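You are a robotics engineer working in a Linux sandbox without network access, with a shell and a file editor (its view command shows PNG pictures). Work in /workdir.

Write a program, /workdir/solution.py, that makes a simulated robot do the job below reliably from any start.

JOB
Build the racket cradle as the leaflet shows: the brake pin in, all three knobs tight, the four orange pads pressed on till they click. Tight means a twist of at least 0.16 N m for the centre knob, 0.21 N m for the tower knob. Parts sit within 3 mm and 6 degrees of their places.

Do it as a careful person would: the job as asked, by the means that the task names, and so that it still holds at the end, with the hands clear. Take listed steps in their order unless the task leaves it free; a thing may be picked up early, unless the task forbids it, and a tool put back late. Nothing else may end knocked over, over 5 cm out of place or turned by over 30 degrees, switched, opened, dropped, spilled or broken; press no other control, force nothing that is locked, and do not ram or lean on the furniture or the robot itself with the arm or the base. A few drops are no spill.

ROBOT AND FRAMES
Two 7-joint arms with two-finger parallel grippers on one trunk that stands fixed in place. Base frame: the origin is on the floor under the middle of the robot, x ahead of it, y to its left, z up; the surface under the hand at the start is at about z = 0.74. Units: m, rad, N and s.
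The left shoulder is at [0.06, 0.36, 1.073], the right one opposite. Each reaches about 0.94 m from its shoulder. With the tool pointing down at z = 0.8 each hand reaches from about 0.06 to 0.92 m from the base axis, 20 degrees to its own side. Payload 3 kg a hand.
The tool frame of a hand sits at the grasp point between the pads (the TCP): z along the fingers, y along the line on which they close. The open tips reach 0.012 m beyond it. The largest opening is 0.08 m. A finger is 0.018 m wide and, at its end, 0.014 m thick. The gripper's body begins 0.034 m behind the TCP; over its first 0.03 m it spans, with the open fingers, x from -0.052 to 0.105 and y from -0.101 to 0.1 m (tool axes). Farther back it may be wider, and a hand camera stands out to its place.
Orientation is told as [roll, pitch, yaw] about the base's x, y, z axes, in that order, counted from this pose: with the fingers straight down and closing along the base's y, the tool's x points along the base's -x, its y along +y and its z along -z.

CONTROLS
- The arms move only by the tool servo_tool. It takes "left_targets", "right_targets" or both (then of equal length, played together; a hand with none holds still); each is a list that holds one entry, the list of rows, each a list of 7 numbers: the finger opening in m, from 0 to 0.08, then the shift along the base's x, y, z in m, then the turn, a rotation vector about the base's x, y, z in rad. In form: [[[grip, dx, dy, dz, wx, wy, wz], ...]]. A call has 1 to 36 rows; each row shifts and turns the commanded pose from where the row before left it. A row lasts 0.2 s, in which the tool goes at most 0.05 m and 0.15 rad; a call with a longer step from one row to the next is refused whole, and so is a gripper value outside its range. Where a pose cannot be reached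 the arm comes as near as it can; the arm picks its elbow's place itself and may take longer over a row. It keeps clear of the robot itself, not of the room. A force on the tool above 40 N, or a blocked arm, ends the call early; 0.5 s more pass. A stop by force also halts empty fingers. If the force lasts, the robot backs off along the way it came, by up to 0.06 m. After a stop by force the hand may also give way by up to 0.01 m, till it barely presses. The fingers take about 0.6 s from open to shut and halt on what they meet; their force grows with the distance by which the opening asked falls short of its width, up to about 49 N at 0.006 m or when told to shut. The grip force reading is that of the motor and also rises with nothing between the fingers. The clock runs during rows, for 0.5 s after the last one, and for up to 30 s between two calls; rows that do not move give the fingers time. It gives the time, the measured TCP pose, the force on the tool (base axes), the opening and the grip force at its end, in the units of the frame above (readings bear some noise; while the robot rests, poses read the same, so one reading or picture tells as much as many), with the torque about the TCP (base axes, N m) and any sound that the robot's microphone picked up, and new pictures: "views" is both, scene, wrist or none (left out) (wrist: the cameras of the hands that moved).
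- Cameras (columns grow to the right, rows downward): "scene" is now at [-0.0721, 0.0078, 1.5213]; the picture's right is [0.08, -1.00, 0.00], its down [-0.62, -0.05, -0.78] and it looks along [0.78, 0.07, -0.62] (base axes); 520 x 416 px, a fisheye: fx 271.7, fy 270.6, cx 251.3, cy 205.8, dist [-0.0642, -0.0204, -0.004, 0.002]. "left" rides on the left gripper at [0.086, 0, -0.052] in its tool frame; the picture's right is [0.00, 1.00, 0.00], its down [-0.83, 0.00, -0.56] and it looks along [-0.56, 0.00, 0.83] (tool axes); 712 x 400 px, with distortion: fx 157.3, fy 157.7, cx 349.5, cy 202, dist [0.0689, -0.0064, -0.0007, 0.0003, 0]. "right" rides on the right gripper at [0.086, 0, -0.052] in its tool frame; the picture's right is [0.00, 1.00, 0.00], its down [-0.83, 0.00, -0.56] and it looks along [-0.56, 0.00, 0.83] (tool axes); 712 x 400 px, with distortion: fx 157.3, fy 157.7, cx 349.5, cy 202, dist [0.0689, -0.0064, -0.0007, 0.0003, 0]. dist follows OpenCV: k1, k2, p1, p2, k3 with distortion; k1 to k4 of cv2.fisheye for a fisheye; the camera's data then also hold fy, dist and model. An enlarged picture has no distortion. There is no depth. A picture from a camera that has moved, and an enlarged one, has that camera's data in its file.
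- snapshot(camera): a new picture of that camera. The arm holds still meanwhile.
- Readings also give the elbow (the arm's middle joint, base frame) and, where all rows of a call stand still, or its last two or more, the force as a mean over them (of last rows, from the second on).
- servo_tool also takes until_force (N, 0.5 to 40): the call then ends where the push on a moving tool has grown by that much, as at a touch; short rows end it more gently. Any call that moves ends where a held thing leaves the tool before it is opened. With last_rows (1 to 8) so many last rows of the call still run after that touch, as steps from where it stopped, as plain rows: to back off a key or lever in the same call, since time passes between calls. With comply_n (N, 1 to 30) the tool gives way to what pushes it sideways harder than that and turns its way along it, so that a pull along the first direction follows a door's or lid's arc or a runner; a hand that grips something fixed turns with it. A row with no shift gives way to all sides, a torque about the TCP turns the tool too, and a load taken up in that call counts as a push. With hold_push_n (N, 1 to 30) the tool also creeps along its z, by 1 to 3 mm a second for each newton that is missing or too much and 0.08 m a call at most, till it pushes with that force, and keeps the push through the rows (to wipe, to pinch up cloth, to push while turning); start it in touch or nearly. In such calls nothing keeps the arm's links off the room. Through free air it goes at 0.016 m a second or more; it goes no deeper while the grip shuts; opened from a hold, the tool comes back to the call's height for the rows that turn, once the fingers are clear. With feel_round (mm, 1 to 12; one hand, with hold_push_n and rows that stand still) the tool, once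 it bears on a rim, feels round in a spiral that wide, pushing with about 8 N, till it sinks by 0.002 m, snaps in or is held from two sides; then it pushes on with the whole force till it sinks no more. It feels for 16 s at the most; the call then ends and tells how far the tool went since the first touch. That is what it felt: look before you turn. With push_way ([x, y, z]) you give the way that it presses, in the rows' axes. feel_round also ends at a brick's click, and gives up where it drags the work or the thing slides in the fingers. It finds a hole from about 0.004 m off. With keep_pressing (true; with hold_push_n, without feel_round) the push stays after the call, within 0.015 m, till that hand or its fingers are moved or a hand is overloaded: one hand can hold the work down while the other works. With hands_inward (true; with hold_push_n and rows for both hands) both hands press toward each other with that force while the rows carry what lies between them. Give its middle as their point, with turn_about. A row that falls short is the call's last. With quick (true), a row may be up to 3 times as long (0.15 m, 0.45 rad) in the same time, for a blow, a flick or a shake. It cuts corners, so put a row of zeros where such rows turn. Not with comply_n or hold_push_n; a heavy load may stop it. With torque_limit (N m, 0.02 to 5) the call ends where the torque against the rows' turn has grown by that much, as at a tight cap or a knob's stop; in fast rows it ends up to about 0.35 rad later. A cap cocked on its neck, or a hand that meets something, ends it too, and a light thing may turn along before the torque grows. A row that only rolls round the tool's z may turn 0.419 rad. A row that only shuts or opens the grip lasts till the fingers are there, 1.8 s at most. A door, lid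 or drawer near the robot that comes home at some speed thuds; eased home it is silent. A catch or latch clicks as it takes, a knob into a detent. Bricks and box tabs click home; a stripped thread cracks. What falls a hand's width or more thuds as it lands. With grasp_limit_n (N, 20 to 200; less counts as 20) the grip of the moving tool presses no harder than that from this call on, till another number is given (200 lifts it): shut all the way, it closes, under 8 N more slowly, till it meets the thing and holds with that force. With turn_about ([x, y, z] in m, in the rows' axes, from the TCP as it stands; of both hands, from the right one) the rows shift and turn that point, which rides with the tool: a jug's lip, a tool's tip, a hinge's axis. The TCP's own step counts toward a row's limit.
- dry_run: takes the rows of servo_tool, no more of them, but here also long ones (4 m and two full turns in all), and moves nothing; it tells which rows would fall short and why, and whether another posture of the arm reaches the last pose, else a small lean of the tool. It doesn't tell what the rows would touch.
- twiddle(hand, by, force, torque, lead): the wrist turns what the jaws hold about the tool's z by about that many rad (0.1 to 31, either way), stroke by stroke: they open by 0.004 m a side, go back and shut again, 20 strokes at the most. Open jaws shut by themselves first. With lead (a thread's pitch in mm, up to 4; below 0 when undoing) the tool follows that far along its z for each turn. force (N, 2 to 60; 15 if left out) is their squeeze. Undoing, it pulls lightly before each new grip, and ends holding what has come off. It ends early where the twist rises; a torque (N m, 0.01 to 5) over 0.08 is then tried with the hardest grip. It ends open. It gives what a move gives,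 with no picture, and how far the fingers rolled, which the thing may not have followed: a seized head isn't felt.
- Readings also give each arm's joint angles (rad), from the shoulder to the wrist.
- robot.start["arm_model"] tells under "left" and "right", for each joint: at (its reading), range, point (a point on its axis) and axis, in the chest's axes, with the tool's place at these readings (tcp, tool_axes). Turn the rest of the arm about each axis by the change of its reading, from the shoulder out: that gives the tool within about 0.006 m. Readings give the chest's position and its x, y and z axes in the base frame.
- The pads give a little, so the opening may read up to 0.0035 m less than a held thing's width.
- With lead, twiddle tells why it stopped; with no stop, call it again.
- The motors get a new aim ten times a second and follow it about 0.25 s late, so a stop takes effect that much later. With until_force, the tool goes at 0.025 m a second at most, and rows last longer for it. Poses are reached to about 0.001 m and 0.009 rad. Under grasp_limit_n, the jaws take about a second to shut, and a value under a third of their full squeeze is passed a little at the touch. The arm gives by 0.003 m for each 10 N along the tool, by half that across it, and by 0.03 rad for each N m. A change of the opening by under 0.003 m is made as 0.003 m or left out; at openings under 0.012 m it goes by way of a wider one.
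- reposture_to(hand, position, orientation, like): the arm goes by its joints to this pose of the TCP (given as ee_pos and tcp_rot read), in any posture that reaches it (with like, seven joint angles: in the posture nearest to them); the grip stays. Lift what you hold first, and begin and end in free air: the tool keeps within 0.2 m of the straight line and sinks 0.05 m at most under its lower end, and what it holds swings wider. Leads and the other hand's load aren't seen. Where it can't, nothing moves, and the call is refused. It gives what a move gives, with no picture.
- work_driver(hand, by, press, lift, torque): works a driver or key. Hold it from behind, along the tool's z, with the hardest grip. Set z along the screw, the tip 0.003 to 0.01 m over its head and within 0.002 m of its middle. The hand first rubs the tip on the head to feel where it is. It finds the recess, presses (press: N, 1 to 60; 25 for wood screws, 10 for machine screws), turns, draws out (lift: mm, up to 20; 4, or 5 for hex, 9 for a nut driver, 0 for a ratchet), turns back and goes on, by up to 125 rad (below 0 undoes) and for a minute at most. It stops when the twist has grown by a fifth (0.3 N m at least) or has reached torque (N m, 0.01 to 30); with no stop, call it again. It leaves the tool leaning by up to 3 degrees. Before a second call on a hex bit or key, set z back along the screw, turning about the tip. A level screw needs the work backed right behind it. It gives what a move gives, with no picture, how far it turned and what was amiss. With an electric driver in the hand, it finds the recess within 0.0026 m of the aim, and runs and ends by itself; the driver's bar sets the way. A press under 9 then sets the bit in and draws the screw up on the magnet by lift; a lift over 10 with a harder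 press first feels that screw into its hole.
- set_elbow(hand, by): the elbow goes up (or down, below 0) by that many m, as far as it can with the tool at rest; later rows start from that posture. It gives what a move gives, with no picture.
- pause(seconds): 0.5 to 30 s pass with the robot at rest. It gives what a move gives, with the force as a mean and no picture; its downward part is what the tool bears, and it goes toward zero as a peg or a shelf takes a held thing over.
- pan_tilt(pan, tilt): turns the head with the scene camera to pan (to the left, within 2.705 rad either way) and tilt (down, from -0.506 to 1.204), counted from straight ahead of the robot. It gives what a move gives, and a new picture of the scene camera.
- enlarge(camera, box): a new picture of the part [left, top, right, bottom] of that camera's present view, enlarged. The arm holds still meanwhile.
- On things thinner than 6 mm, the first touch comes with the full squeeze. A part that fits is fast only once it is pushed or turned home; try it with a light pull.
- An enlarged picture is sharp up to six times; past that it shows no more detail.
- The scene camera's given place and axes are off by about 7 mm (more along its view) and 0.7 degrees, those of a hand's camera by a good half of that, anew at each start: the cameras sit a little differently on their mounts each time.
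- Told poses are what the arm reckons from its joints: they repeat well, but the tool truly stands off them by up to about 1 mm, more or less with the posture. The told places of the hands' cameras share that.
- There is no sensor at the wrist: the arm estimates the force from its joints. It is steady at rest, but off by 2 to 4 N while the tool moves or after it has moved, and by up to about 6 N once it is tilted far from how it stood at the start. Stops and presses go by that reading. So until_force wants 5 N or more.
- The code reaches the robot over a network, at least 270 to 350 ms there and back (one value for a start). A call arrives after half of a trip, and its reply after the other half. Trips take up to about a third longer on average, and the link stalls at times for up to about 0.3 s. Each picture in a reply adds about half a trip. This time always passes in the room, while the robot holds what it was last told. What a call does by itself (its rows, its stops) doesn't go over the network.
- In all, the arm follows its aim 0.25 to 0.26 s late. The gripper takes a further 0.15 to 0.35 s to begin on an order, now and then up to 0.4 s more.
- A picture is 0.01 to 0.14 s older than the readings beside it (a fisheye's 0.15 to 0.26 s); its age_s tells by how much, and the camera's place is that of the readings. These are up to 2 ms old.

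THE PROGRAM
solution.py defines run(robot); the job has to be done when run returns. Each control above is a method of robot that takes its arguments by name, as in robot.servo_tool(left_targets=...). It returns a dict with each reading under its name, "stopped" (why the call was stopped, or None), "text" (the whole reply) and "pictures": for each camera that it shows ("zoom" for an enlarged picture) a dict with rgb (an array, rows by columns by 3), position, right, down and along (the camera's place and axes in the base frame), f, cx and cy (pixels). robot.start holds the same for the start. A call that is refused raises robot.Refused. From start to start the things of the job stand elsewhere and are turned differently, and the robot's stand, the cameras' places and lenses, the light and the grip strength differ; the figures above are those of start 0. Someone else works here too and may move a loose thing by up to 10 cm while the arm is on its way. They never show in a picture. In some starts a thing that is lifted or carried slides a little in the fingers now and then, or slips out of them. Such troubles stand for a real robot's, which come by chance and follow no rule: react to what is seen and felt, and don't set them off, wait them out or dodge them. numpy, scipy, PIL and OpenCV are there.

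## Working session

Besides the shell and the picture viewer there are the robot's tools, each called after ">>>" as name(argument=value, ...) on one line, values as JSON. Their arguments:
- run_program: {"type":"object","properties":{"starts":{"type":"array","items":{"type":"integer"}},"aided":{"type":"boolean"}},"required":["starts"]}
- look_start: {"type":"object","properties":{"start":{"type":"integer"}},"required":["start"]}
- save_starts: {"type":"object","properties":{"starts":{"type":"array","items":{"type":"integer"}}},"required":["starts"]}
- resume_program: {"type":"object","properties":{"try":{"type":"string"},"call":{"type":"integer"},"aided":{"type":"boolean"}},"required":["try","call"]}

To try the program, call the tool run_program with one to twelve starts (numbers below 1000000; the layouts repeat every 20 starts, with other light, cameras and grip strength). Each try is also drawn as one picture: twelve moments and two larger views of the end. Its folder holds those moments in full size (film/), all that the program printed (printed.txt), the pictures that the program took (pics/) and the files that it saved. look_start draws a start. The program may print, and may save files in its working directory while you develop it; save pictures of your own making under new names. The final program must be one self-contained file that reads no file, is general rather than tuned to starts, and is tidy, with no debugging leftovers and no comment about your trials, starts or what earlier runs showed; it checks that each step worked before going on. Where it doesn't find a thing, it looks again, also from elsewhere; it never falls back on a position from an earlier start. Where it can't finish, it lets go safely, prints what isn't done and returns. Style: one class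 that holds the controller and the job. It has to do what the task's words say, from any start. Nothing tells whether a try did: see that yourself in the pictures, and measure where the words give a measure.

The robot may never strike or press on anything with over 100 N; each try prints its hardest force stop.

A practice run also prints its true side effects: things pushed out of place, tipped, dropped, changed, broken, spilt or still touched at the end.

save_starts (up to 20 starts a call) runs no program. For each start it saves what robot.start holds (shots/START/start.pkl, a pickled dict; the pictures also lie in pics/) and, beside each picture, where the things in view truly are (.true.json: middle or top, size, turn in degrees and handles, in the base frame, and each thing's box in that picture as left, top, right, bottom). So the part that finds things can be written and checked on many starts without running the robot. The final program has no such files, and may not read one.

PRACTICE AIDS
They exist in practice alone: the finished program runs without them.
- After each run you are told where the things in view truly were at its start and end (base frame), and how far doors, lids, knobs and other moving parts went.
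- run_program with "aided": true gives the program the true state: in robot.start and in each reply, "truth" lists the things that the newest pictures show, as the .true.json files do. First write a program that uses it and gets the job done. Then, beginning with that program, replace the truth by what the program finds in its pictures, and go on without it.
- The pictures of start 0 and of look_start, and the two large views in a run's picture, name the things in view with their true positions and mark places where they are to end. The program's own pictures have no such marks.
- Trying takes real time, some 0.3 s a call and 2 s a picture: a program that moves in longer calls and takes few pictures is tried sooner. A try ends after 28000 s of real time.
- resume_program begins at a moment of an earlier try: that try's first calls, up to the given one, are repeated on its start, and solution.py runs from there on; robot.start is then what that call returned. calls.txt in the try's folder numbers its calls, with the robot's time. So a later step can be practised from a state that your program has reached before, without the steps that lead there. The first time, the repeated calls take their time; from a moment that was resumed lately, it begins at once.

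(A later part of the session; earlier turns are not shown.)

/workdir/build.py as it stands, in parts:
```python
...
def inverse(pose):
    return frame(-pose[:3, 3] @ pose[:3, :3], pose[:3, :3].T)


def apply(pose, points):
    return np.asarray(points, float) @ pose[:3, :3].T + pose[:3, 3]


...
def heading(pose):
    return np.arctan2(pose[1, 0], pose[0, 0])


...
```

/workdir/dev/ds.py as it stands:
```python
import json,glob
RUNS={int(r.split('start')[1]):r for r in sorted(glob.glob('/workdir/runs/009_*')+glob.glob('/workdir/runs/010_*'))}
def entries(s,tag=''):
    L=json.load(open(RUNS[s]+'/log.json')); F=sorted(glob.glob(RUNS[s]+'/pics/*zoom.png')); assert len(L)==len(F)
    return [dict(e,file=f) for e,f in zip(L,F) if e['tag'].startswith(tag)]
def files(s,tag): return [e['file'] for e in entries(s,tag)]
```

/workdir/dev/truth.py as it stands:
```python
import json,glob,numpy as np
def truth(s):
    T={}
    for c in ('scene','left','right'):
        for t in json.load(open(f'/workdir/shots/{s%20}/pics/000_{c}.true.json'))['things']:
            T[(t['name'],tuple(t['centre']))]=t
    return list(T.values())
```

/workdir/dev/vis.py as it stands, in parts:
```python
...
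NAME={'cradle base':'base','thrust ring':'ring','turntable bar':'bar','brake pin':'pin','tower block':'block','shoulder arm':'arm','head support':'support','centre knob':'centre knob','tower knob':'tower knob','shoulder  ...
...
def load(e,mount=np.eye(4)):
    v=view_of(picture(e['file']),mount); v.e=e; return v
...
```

```bash
cd /workdir; cat dev/x_spin.py; sed -n 225,275p runs/034_start61/log.txt | cut -c1-190
```

```text
_turn_bar = Dev.turn_bar
def turn_bar(self):
    n = int(os.getcwd().split('start')[-1])
    if n in (61, 62) and not getattr(self, 'spun', 0):
        self.spun = 1
        bar, = self.of('bar'); old = bar.pose
        plan = self.plan(bar, turned(bar.pose, (0.35 if n == 61 else -0.2) * UP, centre(bar))[None], 1)
        self.drag(bar, plan); bar.pose = old
    _turn_bar(self)
Dev.turn_bar = turn_bar
      #129 picture 31 attempt/assemble/turn_bar/turn_bar/find_cradle
      TRUE bar (578, 126, 839) y-31 t0; ring (577, 127, 784) y81 t0
      > track rec base(577.4 126.5 740.0 | yaw 129.7 lean 0.0) s0.66
      < track True base(577.4 126.6 740.0 | yaw 129.7 lean 0.0) s0.66 
      > track rec bar(577.6 126.7 789.0 | yaw 129.7 lean 0.1) s0.80
      < track True bar(577.5 126.2 789.0 | yaw 149.5 lean 0.1) s0.80 
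    < find_cradle  cpu 1.1
    > askew bar(577.5 126.2 789.0 | yaw 149.5 lean 0.1) s0.80
    < askew 0.35 
    > askew bar(577.5 126.2 789.0 | yaw 149.5 lean 0.1) s0.80
    < askew 0.35 
    > drag bar(577.5 126.2 789.0 | yaw 149.5 lean 0.1) s0.80 plan[left c0.45 take(577.5 126.2 803.2 | yaw -30.5 slant 0.1) w45 o59 early0.0 seat(577.5 126.2 789.0 | yaw 129.7 lean 0.1)]
      > grip bar(577.5 126.2 789.0 | yaw 149.5 lean 0.1) s0.80 plan[left c0.45 take(577.5 126.2 803.2 | yaw -30.5 slant 0.1) w45 o59 early0.0 seat(577.5 126.2 789.0 | yaw 129.7 lean 0.1)]
        #130 t246 servo_t l 3  (577.7 125.8 858.0 | yaw -30.4 slant 0.1) w59.0 F[0, 0, 2] Tz0.07 q3 0.17 ey297  
        #132 picture 32 attempt/assemble/turn_bar/turn_bar/drag/grip
        #133 t250 servo_t l 9 {'until_force': 7.0} (577.9 126.6 813.0 | yaw -30.5 slant 0.2) w59.0 F[0, 1, 3] Tz0.17 q3 0.14 ey289  
        #134 t252 servo_t l 4 {'until_force': 7.0} (577.0 126.4 802.8 | yaw -30.5 slant 0.2) w59.0 F[0, -1, 4] Tz0.12 q3 0.14 ey287  
        #135 t254 servo_t l 1 {'grasp_limit_n': 200} (577.0 126.5 802.9 | yaw -30.5 slant 0.2) w45.0 F[0, -1, 3] Tz0.10 q3 0.14 ey288  
      #136 t259 servo_t l 18 {'until_force': 30} (577.0 127.0 801.5 | yaw -50.3 slant 0.1) w45.0 F[0, 0, 1] Tz0.13 q3 0.21 ey297 stopped in row 18 (left hand): the force on the tool passed i
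      #137 t261 servo_t l 1  (576.8 126.6 802.3 | yaw -50.3 slant 0.2) w59.0 F[0, 0, 2] Tz0.15 q3 0.21 ey297  
      #138 t262 servo_t l 4  (575.9 126.7 846.4 | yaw -50.3 slant 0.1) w59.0 F[0, 0, 2] Tz-0.01 q3 0.24 ey305  
    > find_cradle left
      #139 t264 servo_t l 3  (586.5 80.3 965.5 | yaw -45.3 slant 16.8) w59.0 F[0, 0, 2] Tz0.20 q3 0.24 ey281  
      #141 picture 33 attempt/assemble/turn_bar/turn_bar/find_cradle
      TRUE ring (577, 126, 784) y68 t0; bar (577, 126, 839) y-50 t0
      > track rec base(577.4 126.6 740.0 | yaw 129.7 lean 0.0) s0.66
      < track True base(576.9 126.5 740.0 | yaw 129.7 lean 0.0) s0.66 
      > track rec bar(576.7 126.8 789.0 | yaw 129.7 lean 0.0) s0.80
      < track True bar(576.6 126.0 789.0 | yaw 129.8 lean 0.0) s0.80 
    > askew bar(576.6 126.0 789.0 | yaw 129.8 lean 0.0) s0.80
    < askew 0.00 
    > askew bar(576.6 126.0 789.0 | yaw 129.8 lean 0.0) s0.80
    < askew 0.00 
  < turn_bar  cpu 1.6
  > fetch pin base(576.9 126.5 740.0 | yaw 129.7 lean 0.0) s0.66 (55.0 0.0 22.0 | yaw 0.0 lean 0.0)
    > search pin
    > inspect right pin(542.2 -156.2 757.0 | yaw -10.4 lean 90.0) s0.56
      > park left
        #142 t270 servo_t l 10  (331.7 444.5 1120.5 | yaw -90.0 slant 0.3) w59.0 F[0, 0, 1] Tz-0.01 q3 -0.26 ey390  
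      #143 t273 repostu r 0  (610.0 -258.5 854.5 | yaw -0.2 slant 0.2) w60.1 F[1, -1, -1] Tz0.00 q3 0.00 ey-325  
      #145 picture 34 attempt/assemble/fetch/inspect
      > notice rec [pin]
      #146 t277 servo_t r 4  (625.0 -154.1 854.1 | yaw -30.1 slant 0.1) w60.1 F[0, 0, 0] Tz0.01 q3 -0.05 ey-279  
      #148 picture 35 attempt/assemble/fetch/inspect
    < inspect pin(545.3 -156.7 759.7 | yaw -10.8 lean 92.7) s0.59 pin(545.3 -156.8 757.5 | yaw -10.9 lean 90.4) s0.55 cpu 1.6
    > take pin(545.3 -156.7 759.7 | yaw -10.8 lean 92.7) s0.59 plan[right c3.02 take(535.4 -208.7 762.7 | yaw 79.2 slant 11.5) w18 o32 early2.8 seat(541.8 168.8 762.0 | yaw 114.7 lean 0.0)]
      > grip pin(545.3 -156.7 759.7 | yaw -10.8 lean 92.7) s0.59 plan[right c3.02 take(535.4 -208.7 762.7 | yaw 79.2 slant 11.5) w18 o32 early2.8 seat(541.8 168.8 762.0 | yaw 114.7 lean 0.0)
        #149 t284 repostu r 0  (535.3 -208.4 818.4 | yaw 79.4 slant 11.5) w60.1 F[0, -1, -1] Tz-0.08 q3 0.03 ey-306  
        #150 t285 servo_t r 1  (535.2 -208.4 818.4 | yaw 79.3 slant 11.5) w32.0 F[0, -1, -1] Tz-0.07 q3 0.03 ey-306  
        #152 picture 36 attempt/assemble/fetch/take/grip
        #153 t290 servo_t r 10 {'until_force': 7.0} (535.8 -208.0 772.2 | yaw 79.3 slant 11.5) w32.0 F[1, 1, -1] Tz-0.03 q3 0.10 ey-302  
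```

```bash
cd /workdir; export OMP_NUM_THREADS=1 OPENBLAS_NUM_THREADS=1; cat > dev/t33.py <<'EOF'
"""arm and bar askew (truth) over the late steps"""
exec(open('/workdir/dev/vis.py').read())
import pickle
for d in sorted(glob.glob('/workdir/runs/'+sys.argv[1]+'_start*')):
    S=pickle.load(open(d+'/shots.pkl','rb')); seq={}
    for e in S:
        n=sum(c for k,p,s,c in e['things']); B=[p for k,p,s,c in e['things'] if k=='base']
        if not B or n<8: continue
        B=B[0]; key=n if 'square_up' not in e['tag'] else 99
        for t in e['truth']:
            k=NAME.get(t['name'])
            if k in('arm','bar') and t['centre'][2]>0.83:
                c=apply(inverse(B),np.array(t['centre'])*1e3)
                if abs(c[1])>20: continue
                dy=(t['yaw']-np.degrees(heading(B))+90)%180-90
                seq.setdefault(k+('' if k=='bar' else '+' if c[0]>0 else '-'),{}).setdefault(key,[]).append(dy)
    print(d[-7:])
    for k in sorted(seq): print('  ',k,' '.join('%d:%s'%(n,'%.1f'%v[0] if abs(v[0]-v[-1])<.7 else '%.1f>%.1f'%(v[0],v[-1])) for n,v in sorted(seq[k].items()) if n in(8,9,10,11,12,13,16,99)))
EOF
python dev/t33.py 034
```

```text
start60
   arm+ 8:-0.2 9:-0.2 10:-0.2 11:-0.2>-2.2 12:-2.2>-3.3 13:-3.3 16:-2.3 99:-2.4>-1.3
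   arm- 8:0.8 9:0.8 10:0.8 11:0.8 12:0.8>-0.3 13:-0.3>-1.3 16:0.7>-0.3 99:-0.4>0.7
   bar 8:-0.2 9:-0.2 10:-0.2 11:-0.2 12:-0.2>-1.3 13:-1.3 16:0.7>-0.3 99:-0.4>0.7
start61
   arm+ 8:0.3 9:0.3 10:0.3 11:0.3>-0.6 12:-0.6 13:-0.2 16:-0.2 99:-0.2
   arm- 8:0.3 9:0.3 10:0.3 11:0.3 12:0.4 13:-0.2 16:-0.2 99:-0.2
   bar 8:0.3 9:0.3 10:0.3 11:0.3 12:-0.6 13:-0.2 16:-0.2 99:-0.2
start62
   arm+ 8:-0.2 9:-0.2 10:-0.2 11:-0.2 12:-0.1>-0.8 13:-0.8 16:-0.8 99:-0.9
   arm- 8:-0.2 9:-0.2 10:-0.2 11:-0.2>1.9 12:1.9>1.2 13:1.2 16:1.2 99:1.1
   bar 8:-0.2 9:-0.2 10:-0.2 11:-0.2 12:-0.1>-0.8 13:-0.8 16:-0.8 99:-0.9
start63
   arm+ 8:-0.2 9:-0.2 10:-0.2 11:-0.2 12:-0.3 13:-0.8 16:-0.8 99:-0.9
   arm- 8:0.8 9:0.8 10:0.8 11:0.8 12:0.7 13:1.2>0.2 16:0.2 99:0.1
   bar 8:-0.2 9:-0.2 10:-0.2 11:-0.2 12:-0.3 13:0.2 16:0.2 99:0.1
start64
   arm+ 8:0.2 9:0.2 10:0.2 11:0.2>1.1 12:1.1>-1.8 13:-1.8>-0.8 16:-1.8>-0.8 99:-0.8>1.3
   arm- 8:0.2 9:0.2 10:0.2 11:0.2>-1.9 12:-1.9>-2.8 13:-2.8 16:-2.8 99:-2.8>-0.7
   bar 8:0.2 9:0.2 10:0.2 11:0.2>-0.9 12:-0.9>-2.8 13:-2.8>-1.8 16:-2.8>-1.8 99:-1.8>0.3
start65
   arm+ 8:-0.5 9:-0.5 10:-0.5 11:-0.5 12:-0.2 13:-0.0 16:-0.0 99:-0.0
   arm- 8:0.5 9:0.5 10:0.5 11:0.5>-2.2 12:-2.2>-3.0 13:-3.0 16:-3.0 99:-3.0
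   bar 8:-0.5 9:-0.5 10:-0.5 11:-0.5 12:-0.2 13:-0.0 16:-0.0 99:-0.0
start66
   arm+ 8:0.2 9:0.2 10:0.2 11:0.2 12:-0.9 13:-0.4 16:-0.4 99:-0.5
   arm- 8:0.2 9:0.2 10:0.2 11:0.2>-0.9 12:-1.9 13:-1.4 16:-1.4 99:-1.5
   bar 8:0.2 9:0.2 10:0.2 11:0.2 12:-0.9 13:-0.4 16:-0.4 99:-0.5
start67
start73
start77
   arm+ 8:-0.1 9:-0.1 10:-0.1 11:-0.1 12:-0.5 13:-0.2 16:-0.2 99:-0.2
   arm- 8:-0.1 9:-0.1 10:-0.1 11:-0.1 12:-0.5 13:-0.2 16:-0.2 99:-0.2
   bar 8:-0.1 9:-0.1 10:-0.1 11:-0.1 12:-0.5 13:-0.2 16:-0.2 99:-0.2
start78
   arm+ 8:0.9 9:0.9 10:0.9 11:0.9>-3.1 12:-3.1 13:-3.2 16:-3.2 99:-3.1>-0.2
   arm- 8:-0.1 9:-0.1 10:-0.1 11:0.9>-4.1 12:-4.1>-3.2 13:-3.2 16:-3.2 99:-3.1>-0.2
   bar 8:0.9 9:0.9 10:0.9 11:0.9>-2.1 12:-3.1 13:-3.2>-2.2 16:-3.2 99:-3.1>-0.2
start79
   arm+ 8:-0.1 9:-1.1 10:-1.1 11:-1.1>-4.1 12:-5.1 13:-5.1 16:-4.1 99:-4.1>-2.1
   arm- 8:-0.1 9:-0.1 10:-0.1 11:-0.1>-3.1 12:-4.1>-5.1 13:-5.1 16:-4.1 99:-4.1>-2.1
   bar 8:-0.1 9:-0.1 10:-0.1 11:-0.1>-2.1 12:-2.1>-3.1 13:-3.1>-2.1 16:-1.1 99:-1.1>0.9
```

```bash
cd /workdir; export OMP_NUM_THREADS=1 OPENBLAS_NUM_THREADS=1; n=$(grep -n "not on its seat" runs/034_start78/log.txt | head -1 | cut -d: -f1); sed -n $((n-62)),$((n+45))p runs/034_start78/log.txt | grep -v "TRUE\|> track" | cut -c1-185
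```

```text
  > insert right bar(567.2 167.6 789.0 | yaw 19.3 lean 0.1) s0.85 (149.0 0.0 12.0 | yaw -180.0 lean 0.0)
    > aim_at right bar(567.2 167.6 789.0 | yaw 19.3 lean 0.1) s0.85 [707.8, 216.8, 890.1] (708.2 216.7 962.3 | yaw 19.4 slant 23.1)
      #254 t639 servo_t r 6  (669.6 -308.5 945.0 | yaw -21.5 slant 22.6) w32.0 F[-1, 2, 0] Tz-0.11 q3 0.12 ey-356  
      #255 t642 repostu r 0  (708.1 216.6 977.6 | yaw 19.5 slant 23.0) w32.0 F[-2, 3, 0] Tz-0.42 q3 0.03 ey-143  
      #257 picture 52 attempt/assemble/insert/aim_at
      < track True bar(566.5 168.6 789.0 | yaw 19.1 lean 0.1) s0.85 
    #258 t645 servo_t r 1  (707.4 216.7 958.7 | yaw 19.0 slant 23.0) w32.0 F[-2, 2, 0] Tz-0.17 q3 0.02 ey-143  
    > measure_grasp right
      #260 picture 53 attempt/assemble/insert/measure_grasp
    < measure_grasp  (706.8 216.9 912.4 | yaw -161.1 lean 0.1) in tool [18.77  0.27 43.31] [ -35.9   -0.  -176.4] bias [-0.1  0.   0.1] 
    #261 t648 servo_t r 2  (708.6 217.3 951.2 | yaw 19.4 slant 23.1) w32.0 F[-3, 1, 1] Tz-0.17 q3 0.02 ey-142  
    #262 t650 servo_t r 3 {'until_force': 7.0} (707.6 217.6 941.7 | yaw 19.0 slant 23.1) w32.0 F[-3, 1, 2] Tz-0.14 q3 0.02 ey-142  
    #263 t658 servo_t r 36 {'until_force': 7.0} (707.7 217.5 870.0 | yaw 19.0 slant 23.1) w32.0 F[-3, 2, 2] Tz-0.24 q3 0.01 ey-138  
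    #264 t661 servo_t r 11 {'until_force': 7.0} (707.2 217.4 848.3 | yaw 18.9 slant 23.1) w32.0 F[-1, 2, 2] Tz-0.21 q3 0.01 ey-138  
    > let_go right 35
      #265 t662 servo_t r 1  (707.2 217.5 848.6 | yaw 18.9 slant 23.1) w45.9 F[-2, 2, 3] Tz-0.23 q3 0.01 ey-138  
      #266 t664 servo_t r 3  (707.3 217.2 883.2 | yaw 18.9 slant 23.0) w45.9 F[-2, 2, 1] Tz-0.22 q3 0.01 ey-139  
    < let_go block(706.8 217.6 801.1 | yaw -161.1 lean 0.1) s0.83 
  < insert block(706.8 217.6 801.1 | yaw -161.1 lean 0.1) s0.83 
  > secure block(706.8 217.6 801.1 | yaw -161.1 lean 0.1) s0.83 (149.0 0.0 12.0 | yaw 0.0 lean 0.0)
    > height_over block(706.8 217.6 801.1 | yaw -161.1 lean 0.1) s0.83
      #267 t665 servo_t r 1  (707.4 218.0 912.0 | yaw 18.9 slant 23.1) w45.9 F[-3, 3, 2] Tz-0.31 q3 0.01 ey-140  
      #268 t671 repostu r 0  (645.1 238.9 911.3 | yaw -119.9 slant 17.5) w45.9 F[-2, 3, 1] Tz-0.28 q3 0.08 ey-146  
      #269 t672 servo_t r 2  (645.2 239.5 879.5 | yaw -119.9 slant 16.8) w45.9 F[0, 2, 2] Tz-0.17 q3 0.04 ey-139  
      #271 picture 54 attempt/assemble/secure/height_over
      < track True bar(569.6 164.9 788.9 | yaw 22.1 lean 0.1) s0.85 
      #272 t677 servo_t r 6  (652.1 114.6 903.5 | yaw -165.0 slant 0.2) w45.9 F[-3, 0, 1] Tz-0.14 q3 -0.13 ey-166  
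      #274 picture 55 attempt/assemble/secure/height_over
      < track False bar(569.6 164.9 788.9 | yaw 22.1 lean 0.1) s0.85 
      #275 t681 servo_t r 5  (719.8 152.3 880.4 | yaw -134.9 slant 17.1) w45.9 F[-3, 3, 0] Tz-0.37 q3 -0.02 ey-167  
      #277 picture 56 attempt/assemble/secure/height_over
      < track True bar(570.1 168.6 788.9 | yaw 19.1 lean 0.1) s0.85 
    < height_over  block(710.5 217.5 801.1 | yaw -161.1 lean 0.1) s0.83 cpu 2.2
    > find_cradle right
      #278 t686 servo_t r 6  (493.2 109.4 964.0 | yaw -120.2 slant 17.3) w45.9 F[-3, 2, 1] Tz-0.12 q3 0.11 ey-244  
      #280 picture 57 attempt/assemble/secure/find_cradle
      < track True base(566.1 167.1 740.0 | yaw 19.1 lean 0.0) s0.64 
      < track True bar(566.4 167.4 788.9 | yaw 19.7 lean 0.1) s0.85 
    > height_over block(706.3 217.8 801.1 | yaw -160.5 lean 0.1) s0.83
      #281 t690 servo_t r 5  (643.5 239.7 879.9 | yaw -120.1 slant 17.0) w45.9 F[-3, 1, 2] Tz-0.10 q3 0.07 ey-141  
      #283 picture 58 attempt/assemble/secure/height_over
      < track True bar(569.5 165.0 788.9 | yaw 22.0 lean 0.1) s0.85 
      #284 t694 servo_t r 6  (651.4 115.7 903.0 | yaw -165.2 slant 0.1) w45.9 F[-2, 3, 1] Tz-0.23 q3 -0.14 ey-165  
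      #286 picture 59 attempt/assemble/secure/height_over
      < track False bar(569.5 165.0 788.9 | yaw 22.0 lean 0.1) s0.85 
      #287 t698 servo_t r 5  (720.4 152.1 881.6 | yaw -134.9 slant 17.4) w45.9 F[-4, 1, 2] Tz-0.21 q3 0.01 ey-170  
      #289 picture 60 attempt/assemble/secure/height_over
      < track True bar(570.1 168.5 788.9 | yaw 19.1 lean 0.1) s0.85 
    < height_over  block(710.5 217.4 801.0 | yaw -161.1 lean 0.1) s0.83 cpu 2.2
    > forget block(710.5 217.4 801.0 | yaw -161.1 lean 0.1) s0.83
    ! RuntimeError the block is not on its seat
  > recover
  > clear_site
  > fetch block bar(570.1 168.5 788.9 | yaw 19.1 lean 0.1) s0.85 (149.0 0.0 12.0 | yaw 0.0 lean 0.0)
    > search block
      > overlook [710.4, 217.4, 826.0] [-70, 0, 340] [block]
        > park right
          #290 t706 repostu r 0  (299.6 -579.6 1120.5 | yaw -0.1 slant 0.1) w45.9 F[-1, 0, 0] Tz-0.22 q3 -0.02 ey-259  
        #291 t709 servo_t l 10  (700.7 155.9 1038.5 | yaw -44.9 slant 0.3) w58.7 F[0, 2, 1] Tz0.00 q3 -0.01 ey298  
        #293 picture 61 attempt/assemble/fetch/search/overlook
        > notice rec [block]
      < overlook rec cpu 1.1
    < search  cpu 1.1
    > inspect left block(707.5 218.2 801.0 | yaw 19.1 lean 0.1) s0.74
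      #294 t713 servo_t l 4  (762.3 168.2 925.0 | yaw -75.3 slant 0.1) w58.7 F[-1, 2, 2] Tz-0.17 q3 0.07 ey297  
      #296 picture 62 attempt/assemble/fetch/inspect
      > notice rec [block]
      #297 t718 servo_t l 8  (758.7 163.3 924.6 | yaw -14.9 slant 0.1) w58.7 F[-1, 0, 2] Tz0.10 q3 -0.10 ey276  
      #299 picture 63 attempt/assemble/fetch/inspect
    < inspect block(707.8 218.4 798.5 | yaw 19.3 lean 0.2) s0.68 block(707.8 218.4 798.5 | yaw 19.3 lean 0.2) s0.68 
    > take block(707.8 218.4 798.5 | yaw 19.3 lean 0.2) s0.68 plan[left c0.80 take(708.0 218.4 853.2 | yaw 19.3 slant 11.5) w32 o46 early0.0 seat(710.9 217.2 801.0 | yaw 19.1 lean 0.1)]
      > grip block(707.8 218.4 798.5 | yaw 19.3 lean 0.2) s0.68 plan[left c0.80 take(708.0 218.4 853.2 | yaw 19.3 slant 11.5) w32 o46 early0.0 seat(710.9 217.2 801.0 | yaw 19.1 lean 0.1
        #300 t722 servo_t l 5  (708.0 219.1 911.0 | yaw 19.8 slant 11.7) w45.9 F[0, 1, 2] Tz-0.09 q3 -0.30 ey275  
        #301 t723 servo_t l 1  (708.4 217.8 908.3 | yaw 19.1 slant 11.7) w45.9 F[-2, 2, 3] Tz0.01 q3 -0.29 ey274  
        #303 picture 64 attempt/assemble/fetch/take/grip
        #304 t727 servo_t l 10 {'until_force': 7.0} (709.6 219.1 863.3 | yaw 19.2 slant 11.1) w45.9 F[-1, 0, 1] Tz0.21 q3 -0.29 ey266  
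        #305 t729 servo_t l 5 {'until_force': 7.0} (708.7 218.2 852.8 | yaw 19.7 slant 11.6) w45.9 F[0, 0, 3] Tz0.15 q3 -0.29 ey261  
        #306 t731 servo_t l 1 {'grasp_limit_n': 200} (708.8 218.3 852.9 | yaw 19.7 slant 11.6) w32.0 F[0, 0, 2] Tz0.15 q3 -0.29 ey262  
      > measure_grasp left [0.70, 0.70, 0.35]
        #308 picture 65 attempt/assemble/fetch/take/measure_grasp
      < measure_grasp  (708.7 218.7 798.6 | yaw 19.4 lean 0.3) in tool [10.83  0.15 53.25] [ 0.3 11.9  0.2] bias [ 0.5 -0.  -0.5] 
      #309 t735 servo_t l 5 {'until_force': 14} (708.5 218.8 867.7 | yaw 19.7 slant 11.6) w32.0 F[-1, 2, -1] Tz-0.22 q3 -0.30 ey264  
    < take  block(708.8 218.6 798.5 | yaw 19.7 lean 0.3) s0.68 
  < fetch plan[left c0.80 take(708.0 218.4 853.2 | yaw 19.3 slant 11.5) w32 o46 early0.0 seat(710.9 217.2 801.0 | yaw 19.1 lean 0.1)] cpu 2.2
  > insert left bar(570.1 168.5 788.9 | yaw 19.1 lean 0.1) s0.85 (149.0 0.0 12.0 | yaw 0.0 lean 0.0)
    > aim_at left bar(570.1 168.5 788.9 | yaw 19.1 lean 0.1) s0.85 [710.9, 217.2, 890.0] (710.6 216.6 969.4 | yaw 19.3 slant 12.0)
      #310 t737 servo_t l 4  (708.5 219.1 952.9 | yaw 19.7 slant 11.6) w32.0 F[1, 0, 0] Tz0.01 q3 -0.34 ey280  
      #311 t738 servo_t l 3  (772.2 237.7 984.7 | yaw 19.1 slant 11.9) w32.0 F[0, 2, -1] Tz-0.04 q3 -0.32 ey282  
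      #313 picture 66 attempt/assemble/insert/aim_at
      < track True bar(566.8 168.1 788.9 | yaw 19.6 lean 0.0) s0.85 
    #314 t742 servo_t l 3  (706.6 217.4 966.8 | yaw 19.7 slant 11.7) w32.0 F[0, 1, 1] Tz0.02 q3 -0.33 ey283  
    > measure_grasp left
      #316 picture 67 attempt/assemble/insert/measure_grasp
```

```bash
cd /workdir; export OMP_NUM_THREADS=1 OPENBLAS_NUM_THREADS=1; python dev/show.py 034_start78 54 55 56 57; cat dev/t30.py; grep -n "def agreement" -B22 -A28 src/c_edges.py
```

```text
"""narrow vs widened tracking on recorded aim views"""
exec(open('/workdir/dev/show.py').read().split("if __name__")[0])
import collections
def fit(view,thing,others,doubt,turn):
    height, tilt = (0.1, 0.003) if thing.kind == 'arm' else (0.02, 2e-4)
    trial = copied(thing, pose=turned(thing.pose, turn * UP, thing.pose[:3,3]))
    if doubt > 3: slide(view, trial, 2 * doubt, others)
    refine([view], trial, [doubt, doubt, height, tilt, tilt, doubt / 120], reaches_for(view, trial, min(doubt + 1,3) if len(sys.argv)>2 else doubt+1), others)
    return agreement(view, trial, others), trial
rows=collections.defaultdict(list)
for d in sorted(glob.glob('/workdir/runs/'+sys.argv[1]+'_start*')):
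    run=d.split('/')[-1]; S=pickle.load(open(d+'/shots.pkl','rb'))
    for i,e in enumerate(S):
        if not e['tag'].endswith('aim_at') or not e['held']: continue
        k=e['held'][0][0]; ck={'pad':'arm'}.get(k,'base' if k in('ring','bar','pin','centre knob') else 'bar')
        v=shot(run,i); v.screens+=v.held
        before=[thing_of(a,p) for a,p,s,c in S[i-1]['things'] if a==ck and (c or a=='base')]
        mid=on_level(v,v.size/2,850)
        if not before: continue
        th=min(before,key=lambda t:np.abs(norm((apply(t.pose,t.shape.corners)-mid)[:,:2])).min()); th.carrier=True
        others=[t for t in v.things if not(t.kind==ck and norm(centre(t)-centre(th))<30)]
        t0=time.process_time()
        s0,a=fit(v,th,others,2,0)
        W=[fit(v,th,others,5,t) for t in (0,.04,-.04,.08,-.08,.13,-.13)]
        j=int(np.argmax([w[0]-.2*abs(t) for w,t in zip(W,(0,.04,-.04,.08,-.08,.13,-.13))])); s1,b=W[j]
        pt=apply(inverse(th.pose),np.r_[on_level(v,v.size/2,th.pose[2,3]+50)])
        dd=norm(apply(a.pose,pt)-apply(b.pose,pt)); mv=norm(apply(th.pose,pt)-apply(b.pose,pt))
        rows[k].append((run[4:],i,s0,s1,dd,mv,j))
for k,r in rows.items():
    A=np.array([x[2:6] for x in r]); print('%-12s n%d narrow %.2f/%.2f wide %.2f/%.2f moved med %.1f max %.1f'%(k,len(r),A[:,0].min(),np.median(A[:,0]),A[:,1].min(),np.median(A[:,1]),np.median(A[:,3]),A[:,3].max()),'|',' '.join('%s#%d %.2f>%.2f d%.1f j%d'%(x[0][5:],x[1],x[2],x[3],x[4],x[6]) for x in r if x[4]>.7))
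```

View /tmp/a.png

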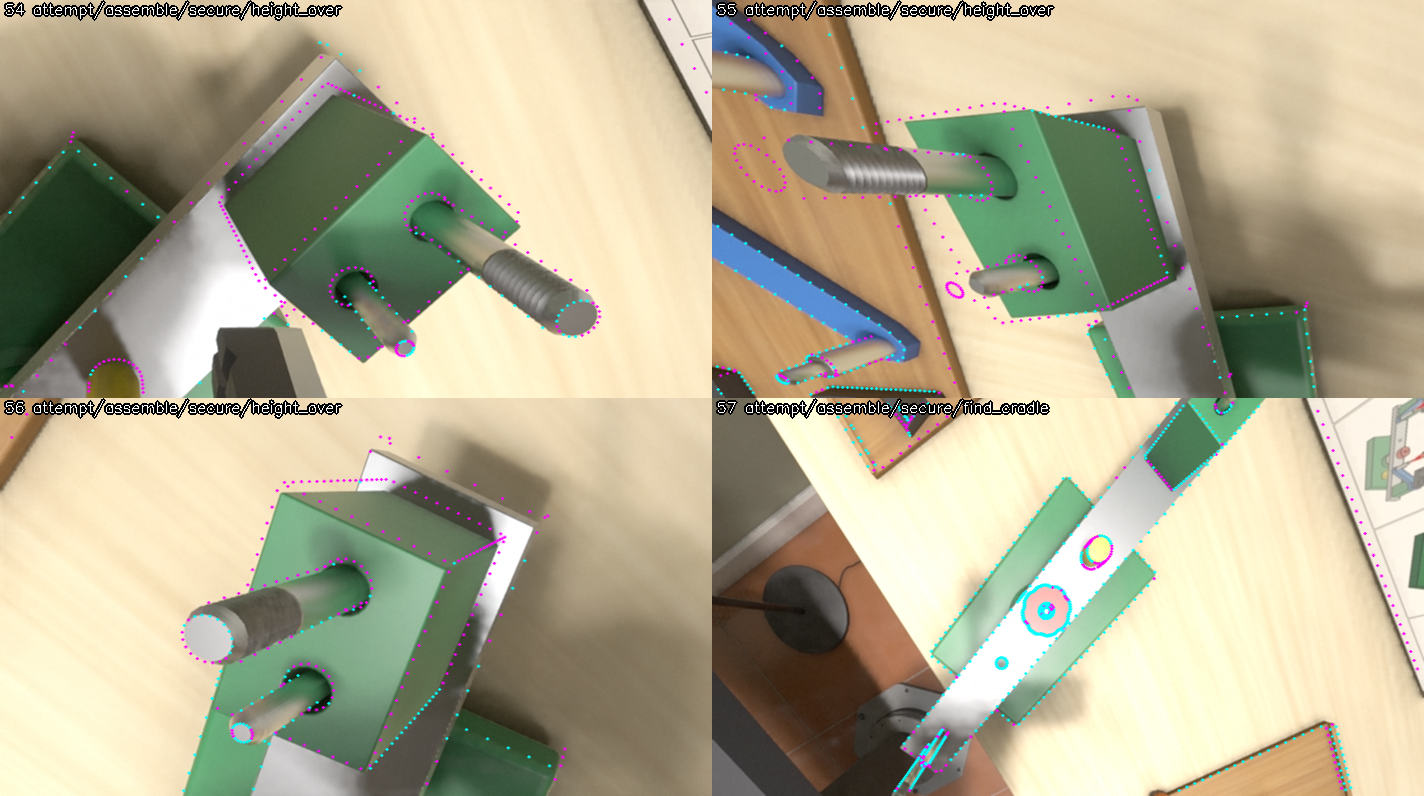

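```bash
cd /workdir; export OMP_NUM_THREADS=1 OPENBLAS_NUM_THREADS=1; cat > /tmp/t.py <<'EOF'
exec(open('/workdir/dev/vis.py').read())
import pickle
for d in sorted(glob.glob('/workdir/runs/03[34]_start*')):
    S=pickle.load(open(d+'/shots.pkl','rb')); out={}
    for e in S:
        n=sum(c for k,p,s,c in e['things'])
        for t in e['truth']:
            k=NAME.get(t['name'])
            if k in('block','bar') and 0.815<t['centre'][2]<0.845 and 4<=n<=8 and not e['held']:
                out.setdefault((n,k),set()).add((round(t['centre'][2]*1e3),t.get('tilt')))
    print(d[-7:],' '.join('%d%s:%s'%(n,k[:2],sorted(v)) for (n,k),v in sorted(out.items())).replace(', ',','))
print(S[5]['truth'][0])
EOF
python /tmp/t.py | cut -c1-260; grep -n "def agreement" -A25 src/*.py | cut -d- -f3- | head -40
```

```text
start20 4ba:[(839,0)] 5ba:[(839,1)] 5bl:[(824,1)] 6ba:[(839,0)] 6bl:[(826,0)] 7ba:[(839,1)] 7bl:[(823,1),(829,1)] 8ba:[(839,0)] 8bl:[(826,0)]
start23 4ba:[(839,0)] 5ba:[(839,0)] 5bl:[(826,0)] 6ba:[(839,0)] 6bl:[(826,0)] 7ba:[(839,0)] 7bl:[(826,0)] 8ba:[(839,0)] 8bl:[(826,0)]
start24 4ba:[(839,0)] 5ba:[(839,1)] 5bl:[(823,1)] 6ba:[(839,0)] 6bl:[(826,0)] 7ba:[(839,1)] 7bl:[(823,1),(829,1)] 8ba:[(839,0)] 8bl:[(826,0)]
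start35 4ba:[(839,0)] 5ba:[(839,1)] 5bl:[(825,1)] 6ba:[(839,0)] 6bl:[(826,0)] 7ba:[(839,1)] 7bl:[(823,1),(829,1)] 8ba:[(839,0)] 8bl:[(826,0)]
start47 4ba:[(839,0)] 5ba:[(839,1)] 5bl:[(823,1)] 6ba:[(839,0)] 6bl:[(826,0)] 7ba:[(839,1)] 7bl:[(823,1),(829,1)] 8ba:[(839,0)] 8bl:[(826,0)]
start48 4ba:[(839,0)] 5ba:[(839,0)] 5bl:[(826,0)] 6ba:[(839,0)] 6bl:[(826,0)] 7ba:[(839,0)] 7bl:[(826,0)] 8ba:[(839,0)] 8bl:[(826,0)]
start49 4ba:[(839,0)] 5ba:[(839,1)] 5bl:[(823,1)] 6ba:[(839,0)] 6bl:[(826,0)] 7ba:[(839,1)] 7bl:[(824,1),(829,1)] 8ba:[(839,0)] 8bl:[(826,0)]
start50 4ba:[(839,0)] 5ba:[(839,1)] 5bl:[(824,1)] 6ba:[(839,0)] 6bl:[(826,0)] 7ba:[(839,0)] 7bl:[(825,0),(827,0)] 8ba:[(839,0)] 8bl:[(826,0)]
start51 4ba:[(839,0)] 5ba:[(839,0)] 5bl:[(826,0)] 6ba:[(839,0)] 6bl:[(826,0)] 7ba:[(839,0)] 7bl:[(826,0)] 8ba:[(839,0)] 8bl:[(826,0)]
start52 4ba:[(839,0)] 5ba:[(839,1)] 5bl:[(824,1)] 6ba:[(839,0)] 6bl:[(826,0)] 7ba:[(839,1)] 7bl:[(824,1),(828,1)] 8ba:[(839,0)] 8bl:[(826,0)]
start54 4ba:[(839,0)] 5ba:[(839,0)] 5bl:[(826,0)] 6ba:[(839,0)] 6bl:[(826,0)] 7ba:[(839,0)] 7bl:[(826,0)] 8ba:[(839,0)] 8bl:[(826,0)]
start56 4ba:[(839,0)] 5ba:[(839,0)] 5bl:[(826,0)] 6ba:[(839,0)] 6bl:[(826,0)] 7ba:[(839,0)] 7bl:[(826,0)] 8ba:[(839,0)] 8bl:[(826,0)]
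start60 4ba:[(839,0)] 5ba:[(839,1)] 5bl:[(823,1)] 6ba:[(839,0)] 6bl:[(826,0)] 7ba:[(839,1)] 7bl:[(824,1),(829,1)] 8ba:[(839,0)] 8bl:[(826,0)]
start61 4ba:[(839,0)] 5ba:[(839,0)] 5bl:[(826,0)] 6ba:[(839,0)] 6bl:[(826,0)] 7ba:[(839,0)] 7bl:[(826,0)] 8ba:[(839,0)] 8bl:[(826,0)]
start62 4ba:[(839,0)] 5ba:[(839,0)] 5bl:[(826,0)] 6ba:[(839,0)] 6bl:[(826,0)] 7ba:[(839,0)] 7bl:[(826,0)] 8ba:[(839,0)] 8bl:[(826,0)]
start63 4ba:[(839,0)] 5ba:[(839,0)] 5bl:[(826,0)] 6ba:[(839,0)] 6bl:[(826,0)] 7ba:[(839,0)] 7bl:[(826,0)] 8ba:[(839,0)] 8bl:[(826,0)]
start64 4ba:[(839,0)] 5ba:[(839,1)] 5bl:[(823,1)] 6ba:[(839,0)] 6bl:[(826,0)] 7ba:[(839,1)] 7bl:[(824,1),(828,1)] 8ba:[(839,0)] 8bl:[(826,0)]
start65 4ba:[(839,0)] 5ba:[(839,0)] 5bl:[(826,0)] 6ba:[(839,0)] 6bl:[(826,0)] 7ba:[(839,0)] 7bl:[(826,0)] 8ba:[(839,0)] 8bl:[(826,0)]
start66 4ba:[(839,0)] 5ba:[(839,0)] 5bl:[(826,0)] 6ba:[(839,0)] 6bl:[(826,0)] 7ba:[(839,0)] 7bl:[(826,0)] 8ba:[(839,0)] 8bl:[(826,0)]
start67 
start73 
start77 4ba:[(839,0)] 5ba:[(839,0)] 5bl:[(826,0)] 6ba:[(839,0)] 6bl:[(826,0)] 7ba:[(839,0)] 7bl:[(826,0)] 8ba:[(839,0)] 8bl:[(826,0)]
start78 4ba:[(839,0),(839,1)] 4bl:[(824,1)] 5ba:[(839,1)] 5bl:[(824,1)] 6ba:[(839,0)] 6bl:[(826,0)] 7ba:[(839,1)] 7bl:[(824,1),(828,1)] 8ba:[(839,0)] 8bl:[(826,0)]
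start79 4ba:[(839,0)] 5ba:[(839,1)] 5bl:[(824,1)] 6ba:[(839,0)] 6bl:[(826,0)] 7ba:[(839,1)] 7bl:[(825,1),(827,1)] 8ba:[(839,0)] 8bl:[(826,0)]
{'name': 'cradle base', 'centre': [0.551, 0.199, 0.78], 'size': [0.2, 0.12, 0.079], 'yaw': 95.0, 'tilt': 0, 'foot_top_z': [0.74, 0.819]}
src/d_finding.py:154:def agreement(view, thing, things):
    """The share of a thing's edges that the picture bears out; a part that hardly shows gets little."""
    found, expected = edge_support(view, thing, things, max(1.2, 0.3 / pixel_size(view, centre(thing))))
    if thing.kind not in FIXTURES and not thing.carrier:
        expected = max(expected, 0.6 * len(facing_edges(thing.shape, apply(inverse(thing.pose), view.pose[:3, 3]))))
    return found / (expected + 6)


def colour_share(view, thing, things):
    area = outline(view, thing, np.zeros(view.size[::-1] // 2, np.uint8), 1, thing.shape.colour, scale=0.5)
    for other in (*view.screens, *things):
        if other is not thing and other.kind not in FIXTURES and centre(other)[2] > centre(thing)[2]:
            outline(view, other, area, 0, scale=0.5)
    filled = view.masks[thing.shape.colour][::2, ::2][:area.shape[0], :area.shape[1]][area > 0]
    return filled.sum() / (len(filled) + 1)


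def clash(thing, things):
    """The share of a loose part's surface that lies well inside other things."""
    points = apply(thing.pose, thing.shape.skin[::3])
    buried = np.zeros(len(points), bool)
    for other in things if thing.kind in PARTS and not thing.carrier else []:
        near = norm(centre(other) - centre(thing)) < other.shape.radius + thing.shape.radius
        if near and other is not thing and other.kind not in TRAYS:
            buried |= inside(other.shape.solids, apply(inverse(other.pose), points), -2.5)
    return buried.mean()
```

```bash
cd /workdir; for s in 033_start20 033_start24 034_start78 034_start79 033_start23 034_start61 034_start62 034_start77; do echo == $s; awk '/> tighten centre/{f=1} /> mount|> fetch block/{if(f)exit} f' runs/$s/log.txt | grep "twiddle" | awk '{n++; l=$0} END{print n, l}' | cut -c1-420; done; ls runs/034_start78
```

```text
== 033_start20
20       #251 t648 twiddle r 0 {'by': 2.0, 'force': 25, 'torque': 0.4, 'lead': 1.0} (436.4 153.8 817.9 | yaw 79.1 slant 0.0) w53.7 F[-1, -1, 0] Tz0.03 q3 0.35 ey-192 the twist at the wrist rose to the torque asked for fingers rolled: 0.367 | strokes: 2
== 033_start24
20       #280 t668 twiddle r 0 {'by': 2.0, 'force': 25, 'torque': 0.4, 'lead': 1.0} (440.7 171.7 818.8 | yaw 117.7 slant 0.2) w57.4 F[0, 1, -1] Tz-0.10 q3 0.46 ey-195 the twist at the wrist rose to the torque asked for fingers rolled: 0.663 | strokes: 2
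== 034_start78
20       #228 t596 twiddle r 0 {'by': 2.0, 'force': 25, 'torque': 0.4, 'lead': 1.0} (567.0 169.1 818.3 | yaw 98.5 slant 0.2) w55.4 F[-1, 2, 1] Tz-0.04 q3 0.34 ey-179 the twist at the wrist rose to the torque asked for fingers rolled: 0.559 | strokes: 2
== 034_start79
20       #276 t674 twiddle r 0 {'by': 2.0, 'force': 25, 'torque': 0.4, 'lead': 1.0} (550.4 199.7 817.9 | yaw -13.5 slant 0.2) w56.8 F[-2, 0, -1] Tz0.12 q3 -0.00 ey-132 the twist at the wrist rose to the torque asked for fingers rolled: 1.85 | strokes: 3
== 033_start23
21       #230 t649 twiddle l 0 {'by': 2.0, 'force': 25, 'torque': 0.4, 'lead': 1.0} (669.3 175.3 818.1 | yaw 35.9 slant 0.0) w54.2 F[0, -1, 0] Tz0.02 q3 -0.09 ey274 the twist at the wrist rose to the torque asked for fingers rolled: 0.541 | strokes: 2
== 034_start61
20       #254 t647 twiddle r 0 {'by': 2.0, 'force': 25, 'torque': 0.4, 'lead': 1.0} (576.9 126.6 818.7 | yaw -5.4 slant 0.2) w54.0 F[0, 1, -2] Tz-0.02 q3 0.03 ey-167 the twist at the wrist rose to the torque asked for fingers rolled: 1.414 | strokes: 3
== 034_start62
21       #250 t649 twiddle r 0 {'by': 2.0, 'force': 25, 'torque': 0.4, 'lead': 1.0} (550.3 131.1 817.5 | yaw 82.6 slant 0.0) w54.8 F[-2, 0, 0] Tz-0.07 q3 0.32 ey-199 the twist at the wrist rose to the torque asked for fingers rolled: 0.192 | strokes: 2
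== 034_start77
20       #276 t660 twiddle r 0 {'by': 2.0, 'force': 25, 'torque': 0.4, 'lead': 1.0} (414.5 1.0 816.8 | yaw -5.3 slant 0.0) w56.5 F[-2, 0, -1] Tz0.06 q3 0.11 ey-237 the twist at the wrist rose to the torque asked for fingers rolled: 1.396 | strokes: 3
calls.txt
film
film.png
log.txt
pics
printed.txt
shots.pkl
solution.py
state_0055.pkl
state_0087.pkl
state_0119.pkl
state_0154.pkl
state_0237.pkl
state_0330.pkl
state_0364.pkl
state_0396.pkl
state_0428.pkl
state_0459.pkl
state_0489.pkl
state_0574.pkl
state_0659.pkl
state_0699.pkl
state_0740.pkl
state_0780.pkl
```

```bash
cd /workdir; grep -n "^def " src/c_edges.py src/d_finding.py src/a_geometry.py | cut -d: -f3- | tr '\n' ';' | cut -c1-4000; echo; grep -n "^def refine" -A42 src/c_edges.py | cut -d- -f2-; grep -n "^def slide" -A22 src/*.py | cut -d- -f3-
```

```text
def view_of(picture, told, mount):;def project(view, points):;def in_picture(view, pixels, border=0):;def sight(view, pixels):;def on_level(view, pixels, z):;def pixel_size(view, point):;def facing_edges(shape, eye):;def visible_edges(view, thing, screens=()):;def sample(image, pixels):;def projected_edges(view, pose, edges):;def match_edges(view, pose, edges, reach):;def edge_support(view, thing, screens=(), slack=1.2):;def pull(view, match, about, reach):;def refine(views, thing, doubt, reaches, screens=(), axes=np.eye(3), pivot=None):;def slide(view, thing, span, screens=()):;def reaches_for(view, thing, doubt):;def sighting(view, thing, things):;def fit_mount(sightings, things, mount):;def within(view, bounds):;def tints(rgb):;def bare_table(view, bounds, things):;def table_tint(view, bounds, things):;def without_holes(mask):;def colour_masks(view, tint):;def outline(view, thing, canvas, value, colour=None, origin=(0, 0), scale=1.0):;def plan_view(view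, corners, cell):;def floor_at(point, things):;def resting(shape, axes, spot, things):;def grounded(thing, things):;def resting_on_sight(view, shape, axes, pixel, things):;def rest_axes(shape, step):;def outline_guesses(view, kind, patch, evidence, things):;def agreement(view, thing, things):;def colour_share(view, thing, things):;def clash(thing, things):;def rate(views, thing, things):;def shown_share(view, thing, things):;def settle(views, thing, things, doubt=3.0):;def hole_contrast(view, thing, z):;def find_hole_end(views, pad):;def best_fit(view, guesses, things):;def detect(view, kind, things, bounds, least=0.42):;def detect_on(shelf, view, kind, things):;def fit_held(view, part, tool, things):;def find_leaflet(view, things, bounds):;def table_bounds(views, base):;def norm(v):;def unit(v):;def cross(a, b):;def rot(*vector):;def rotvec(matrix):;def swing(a, b):;def frame(place=(0, 0, 0), axes=np.eye(3)):;def inverse(pose):;def apply(pose, points):;def shifted(pose, by):;def turned(pose, vector, about):;def downward(line):;def lean(pose):;def heading(pose):;def circle(radius, at=(0, 0), count=32):;def prism(colour, foot, z0, z1, head=None, edges='fhs', pitch=3.0):;def shares(count):;def box(colour, x, y, z, **options):;def column(colour, radius, z0, z1, at=(0, 0), tip=None, **options):;def rim(radius, z, at=(0, 0), facing=1, count=20):;def inside(solids, points, margin=0.0):;def hidden(solids, points, eye, margin=-0.3):;def body(solids, rims=(), colour=None, **facts):;def centre(thing):;

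110:def refine(views, thing, doubt, reaches, screens=(), axes=np.eye(3), pivot=None):
    """Fits a thing's pose to the edges in the views.

    doubt holds how far the present pose may be off: three shifts and three turns about the pivot, along the given axes.
    """
    prior = np.kron(np.eye(2), axes.T) / np.array(doubt, float)[:, None]
    moved = np.zeros(6)
    for index, reach in enumerate(reaches):
        if index % 3 == 0:
            samples = [(view, visible_edges(view, thing, screens)) for view in views]
        about = centre(thing) if pivot is None else pivot
        parts = [pull(view, match_edges(view, thing.pose, edges, reach), about, reach)
                 for view, edges in samples if len(edges)]
        step = np.linalg.lstsq(np.vstack([prior] + [a for a, _ in parts]),
                               np.concatenate([-prior @ moved] + [b for _, b in parts]), rcond=None)[0]
        thing.pose = shifted(turned(thing.pose, step[3:], about), step[:3])
        moved += step


def slide(view, thing, span, screens=()):
    """Shifts a thing on the level, by up to span mm, to where its edges meet most of the picture's."""
    edges = visible_edges(view, thing, screens)
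    if len(edges) < 8:
        return
    points, _, _, across = projected_edges(view, thing.pose, edges[::len(edges) // 250 + 1])
    ticks = np.linspace(-span, span, 25)
    shifts = np.stack(np.meshgrid(ticks, ticks, 0), -1).reshape(-1, 3)
    gap = np.clip(span / 16 / pixel_size(view, centre(thing)), 1, 12)
    soft, pixels = cv2.GaussianBlur(view.tones, (0, 0), 0.6 * gap), project(view, points + shifts[:, None])
    steps = [norm(sample(soft, pixels + gap * way) - sample(soft, pixels - gap * way))
             for way in (across, across[:, ::-1] * (-1, 1))]
    thing.pose = shifted(thing.pose, shifts[np.sqrt(np.clip(steps[0] - 0.7 * steps[1], 0, 1.5)).sum(1).argmax()])


def reaches_for(view, thing, doubt):
    """Search widths in pixels that narrow down from a doubt in mm."""
    widest = np.clip(doubt / pixel_size(view, centre(thing)), 3, 24)
    return [int(round(reach)) for reach in np.geomspace(widest, 2, 6)]


def sighting(view, thing, things):
    """The picture's edges that belong to a thing, found while the camera's pose is still uncertain; or None."""
    seen, others = copied(thing), [other for other in things if other is not thing]
src/c_edges.py:129:def slide(view, thing, span, screens=()):
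    """Shifts a thing on the level, by up to span mm, to where its edges meet most of the picture's."""
    edges = visible_edges(view, thing, screens)
    if len(edges) < 8:
        return
    points, _, _, across = projected_edges(view, thing.pose, edges[::len(edges) // 250 + 1])
    ticks = np.linspace(-span, span, 25)
    shifts = np.stack(np.meshgrid(ticks, ticks, 0), -1).reshape(-1, 3)
    gap = np.clip(span / 16 / pixel_size(view, centre(thing)), 1, 12)
    soft, pixels = cv2.GaussianBlur(view.tones, (0, 0), 0.6 * gap), project(view, points + shifts[:, None])
    steps = [norm(sample(soft, pixels + gap * way) - sample(soft, pixels - gap * way))
             for way in (across, across[:, ::-1] * (-1, 1))]
    thing.pose = shifted(thing.pose, shifts[np.sqrt(np.clip(steps[0] - 0.7 * steps[1], 0, 1.5)).sum(1).argmax()])


def reaches_for(view, thing, doubt):
    """Search widths in pixels that narrow down from a doubt in mm."""
    widest = np.clip(doubt / pixel_size(view, centre(thing)), 3, 24)
    return [int(round(reach)) for reach in np.geomspace(widest, 2, 6)]


def sighting(view, thing, things):
    """The picture's edges that belong to a thing, found while the camera's pose is still uncertain; or None."""
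```

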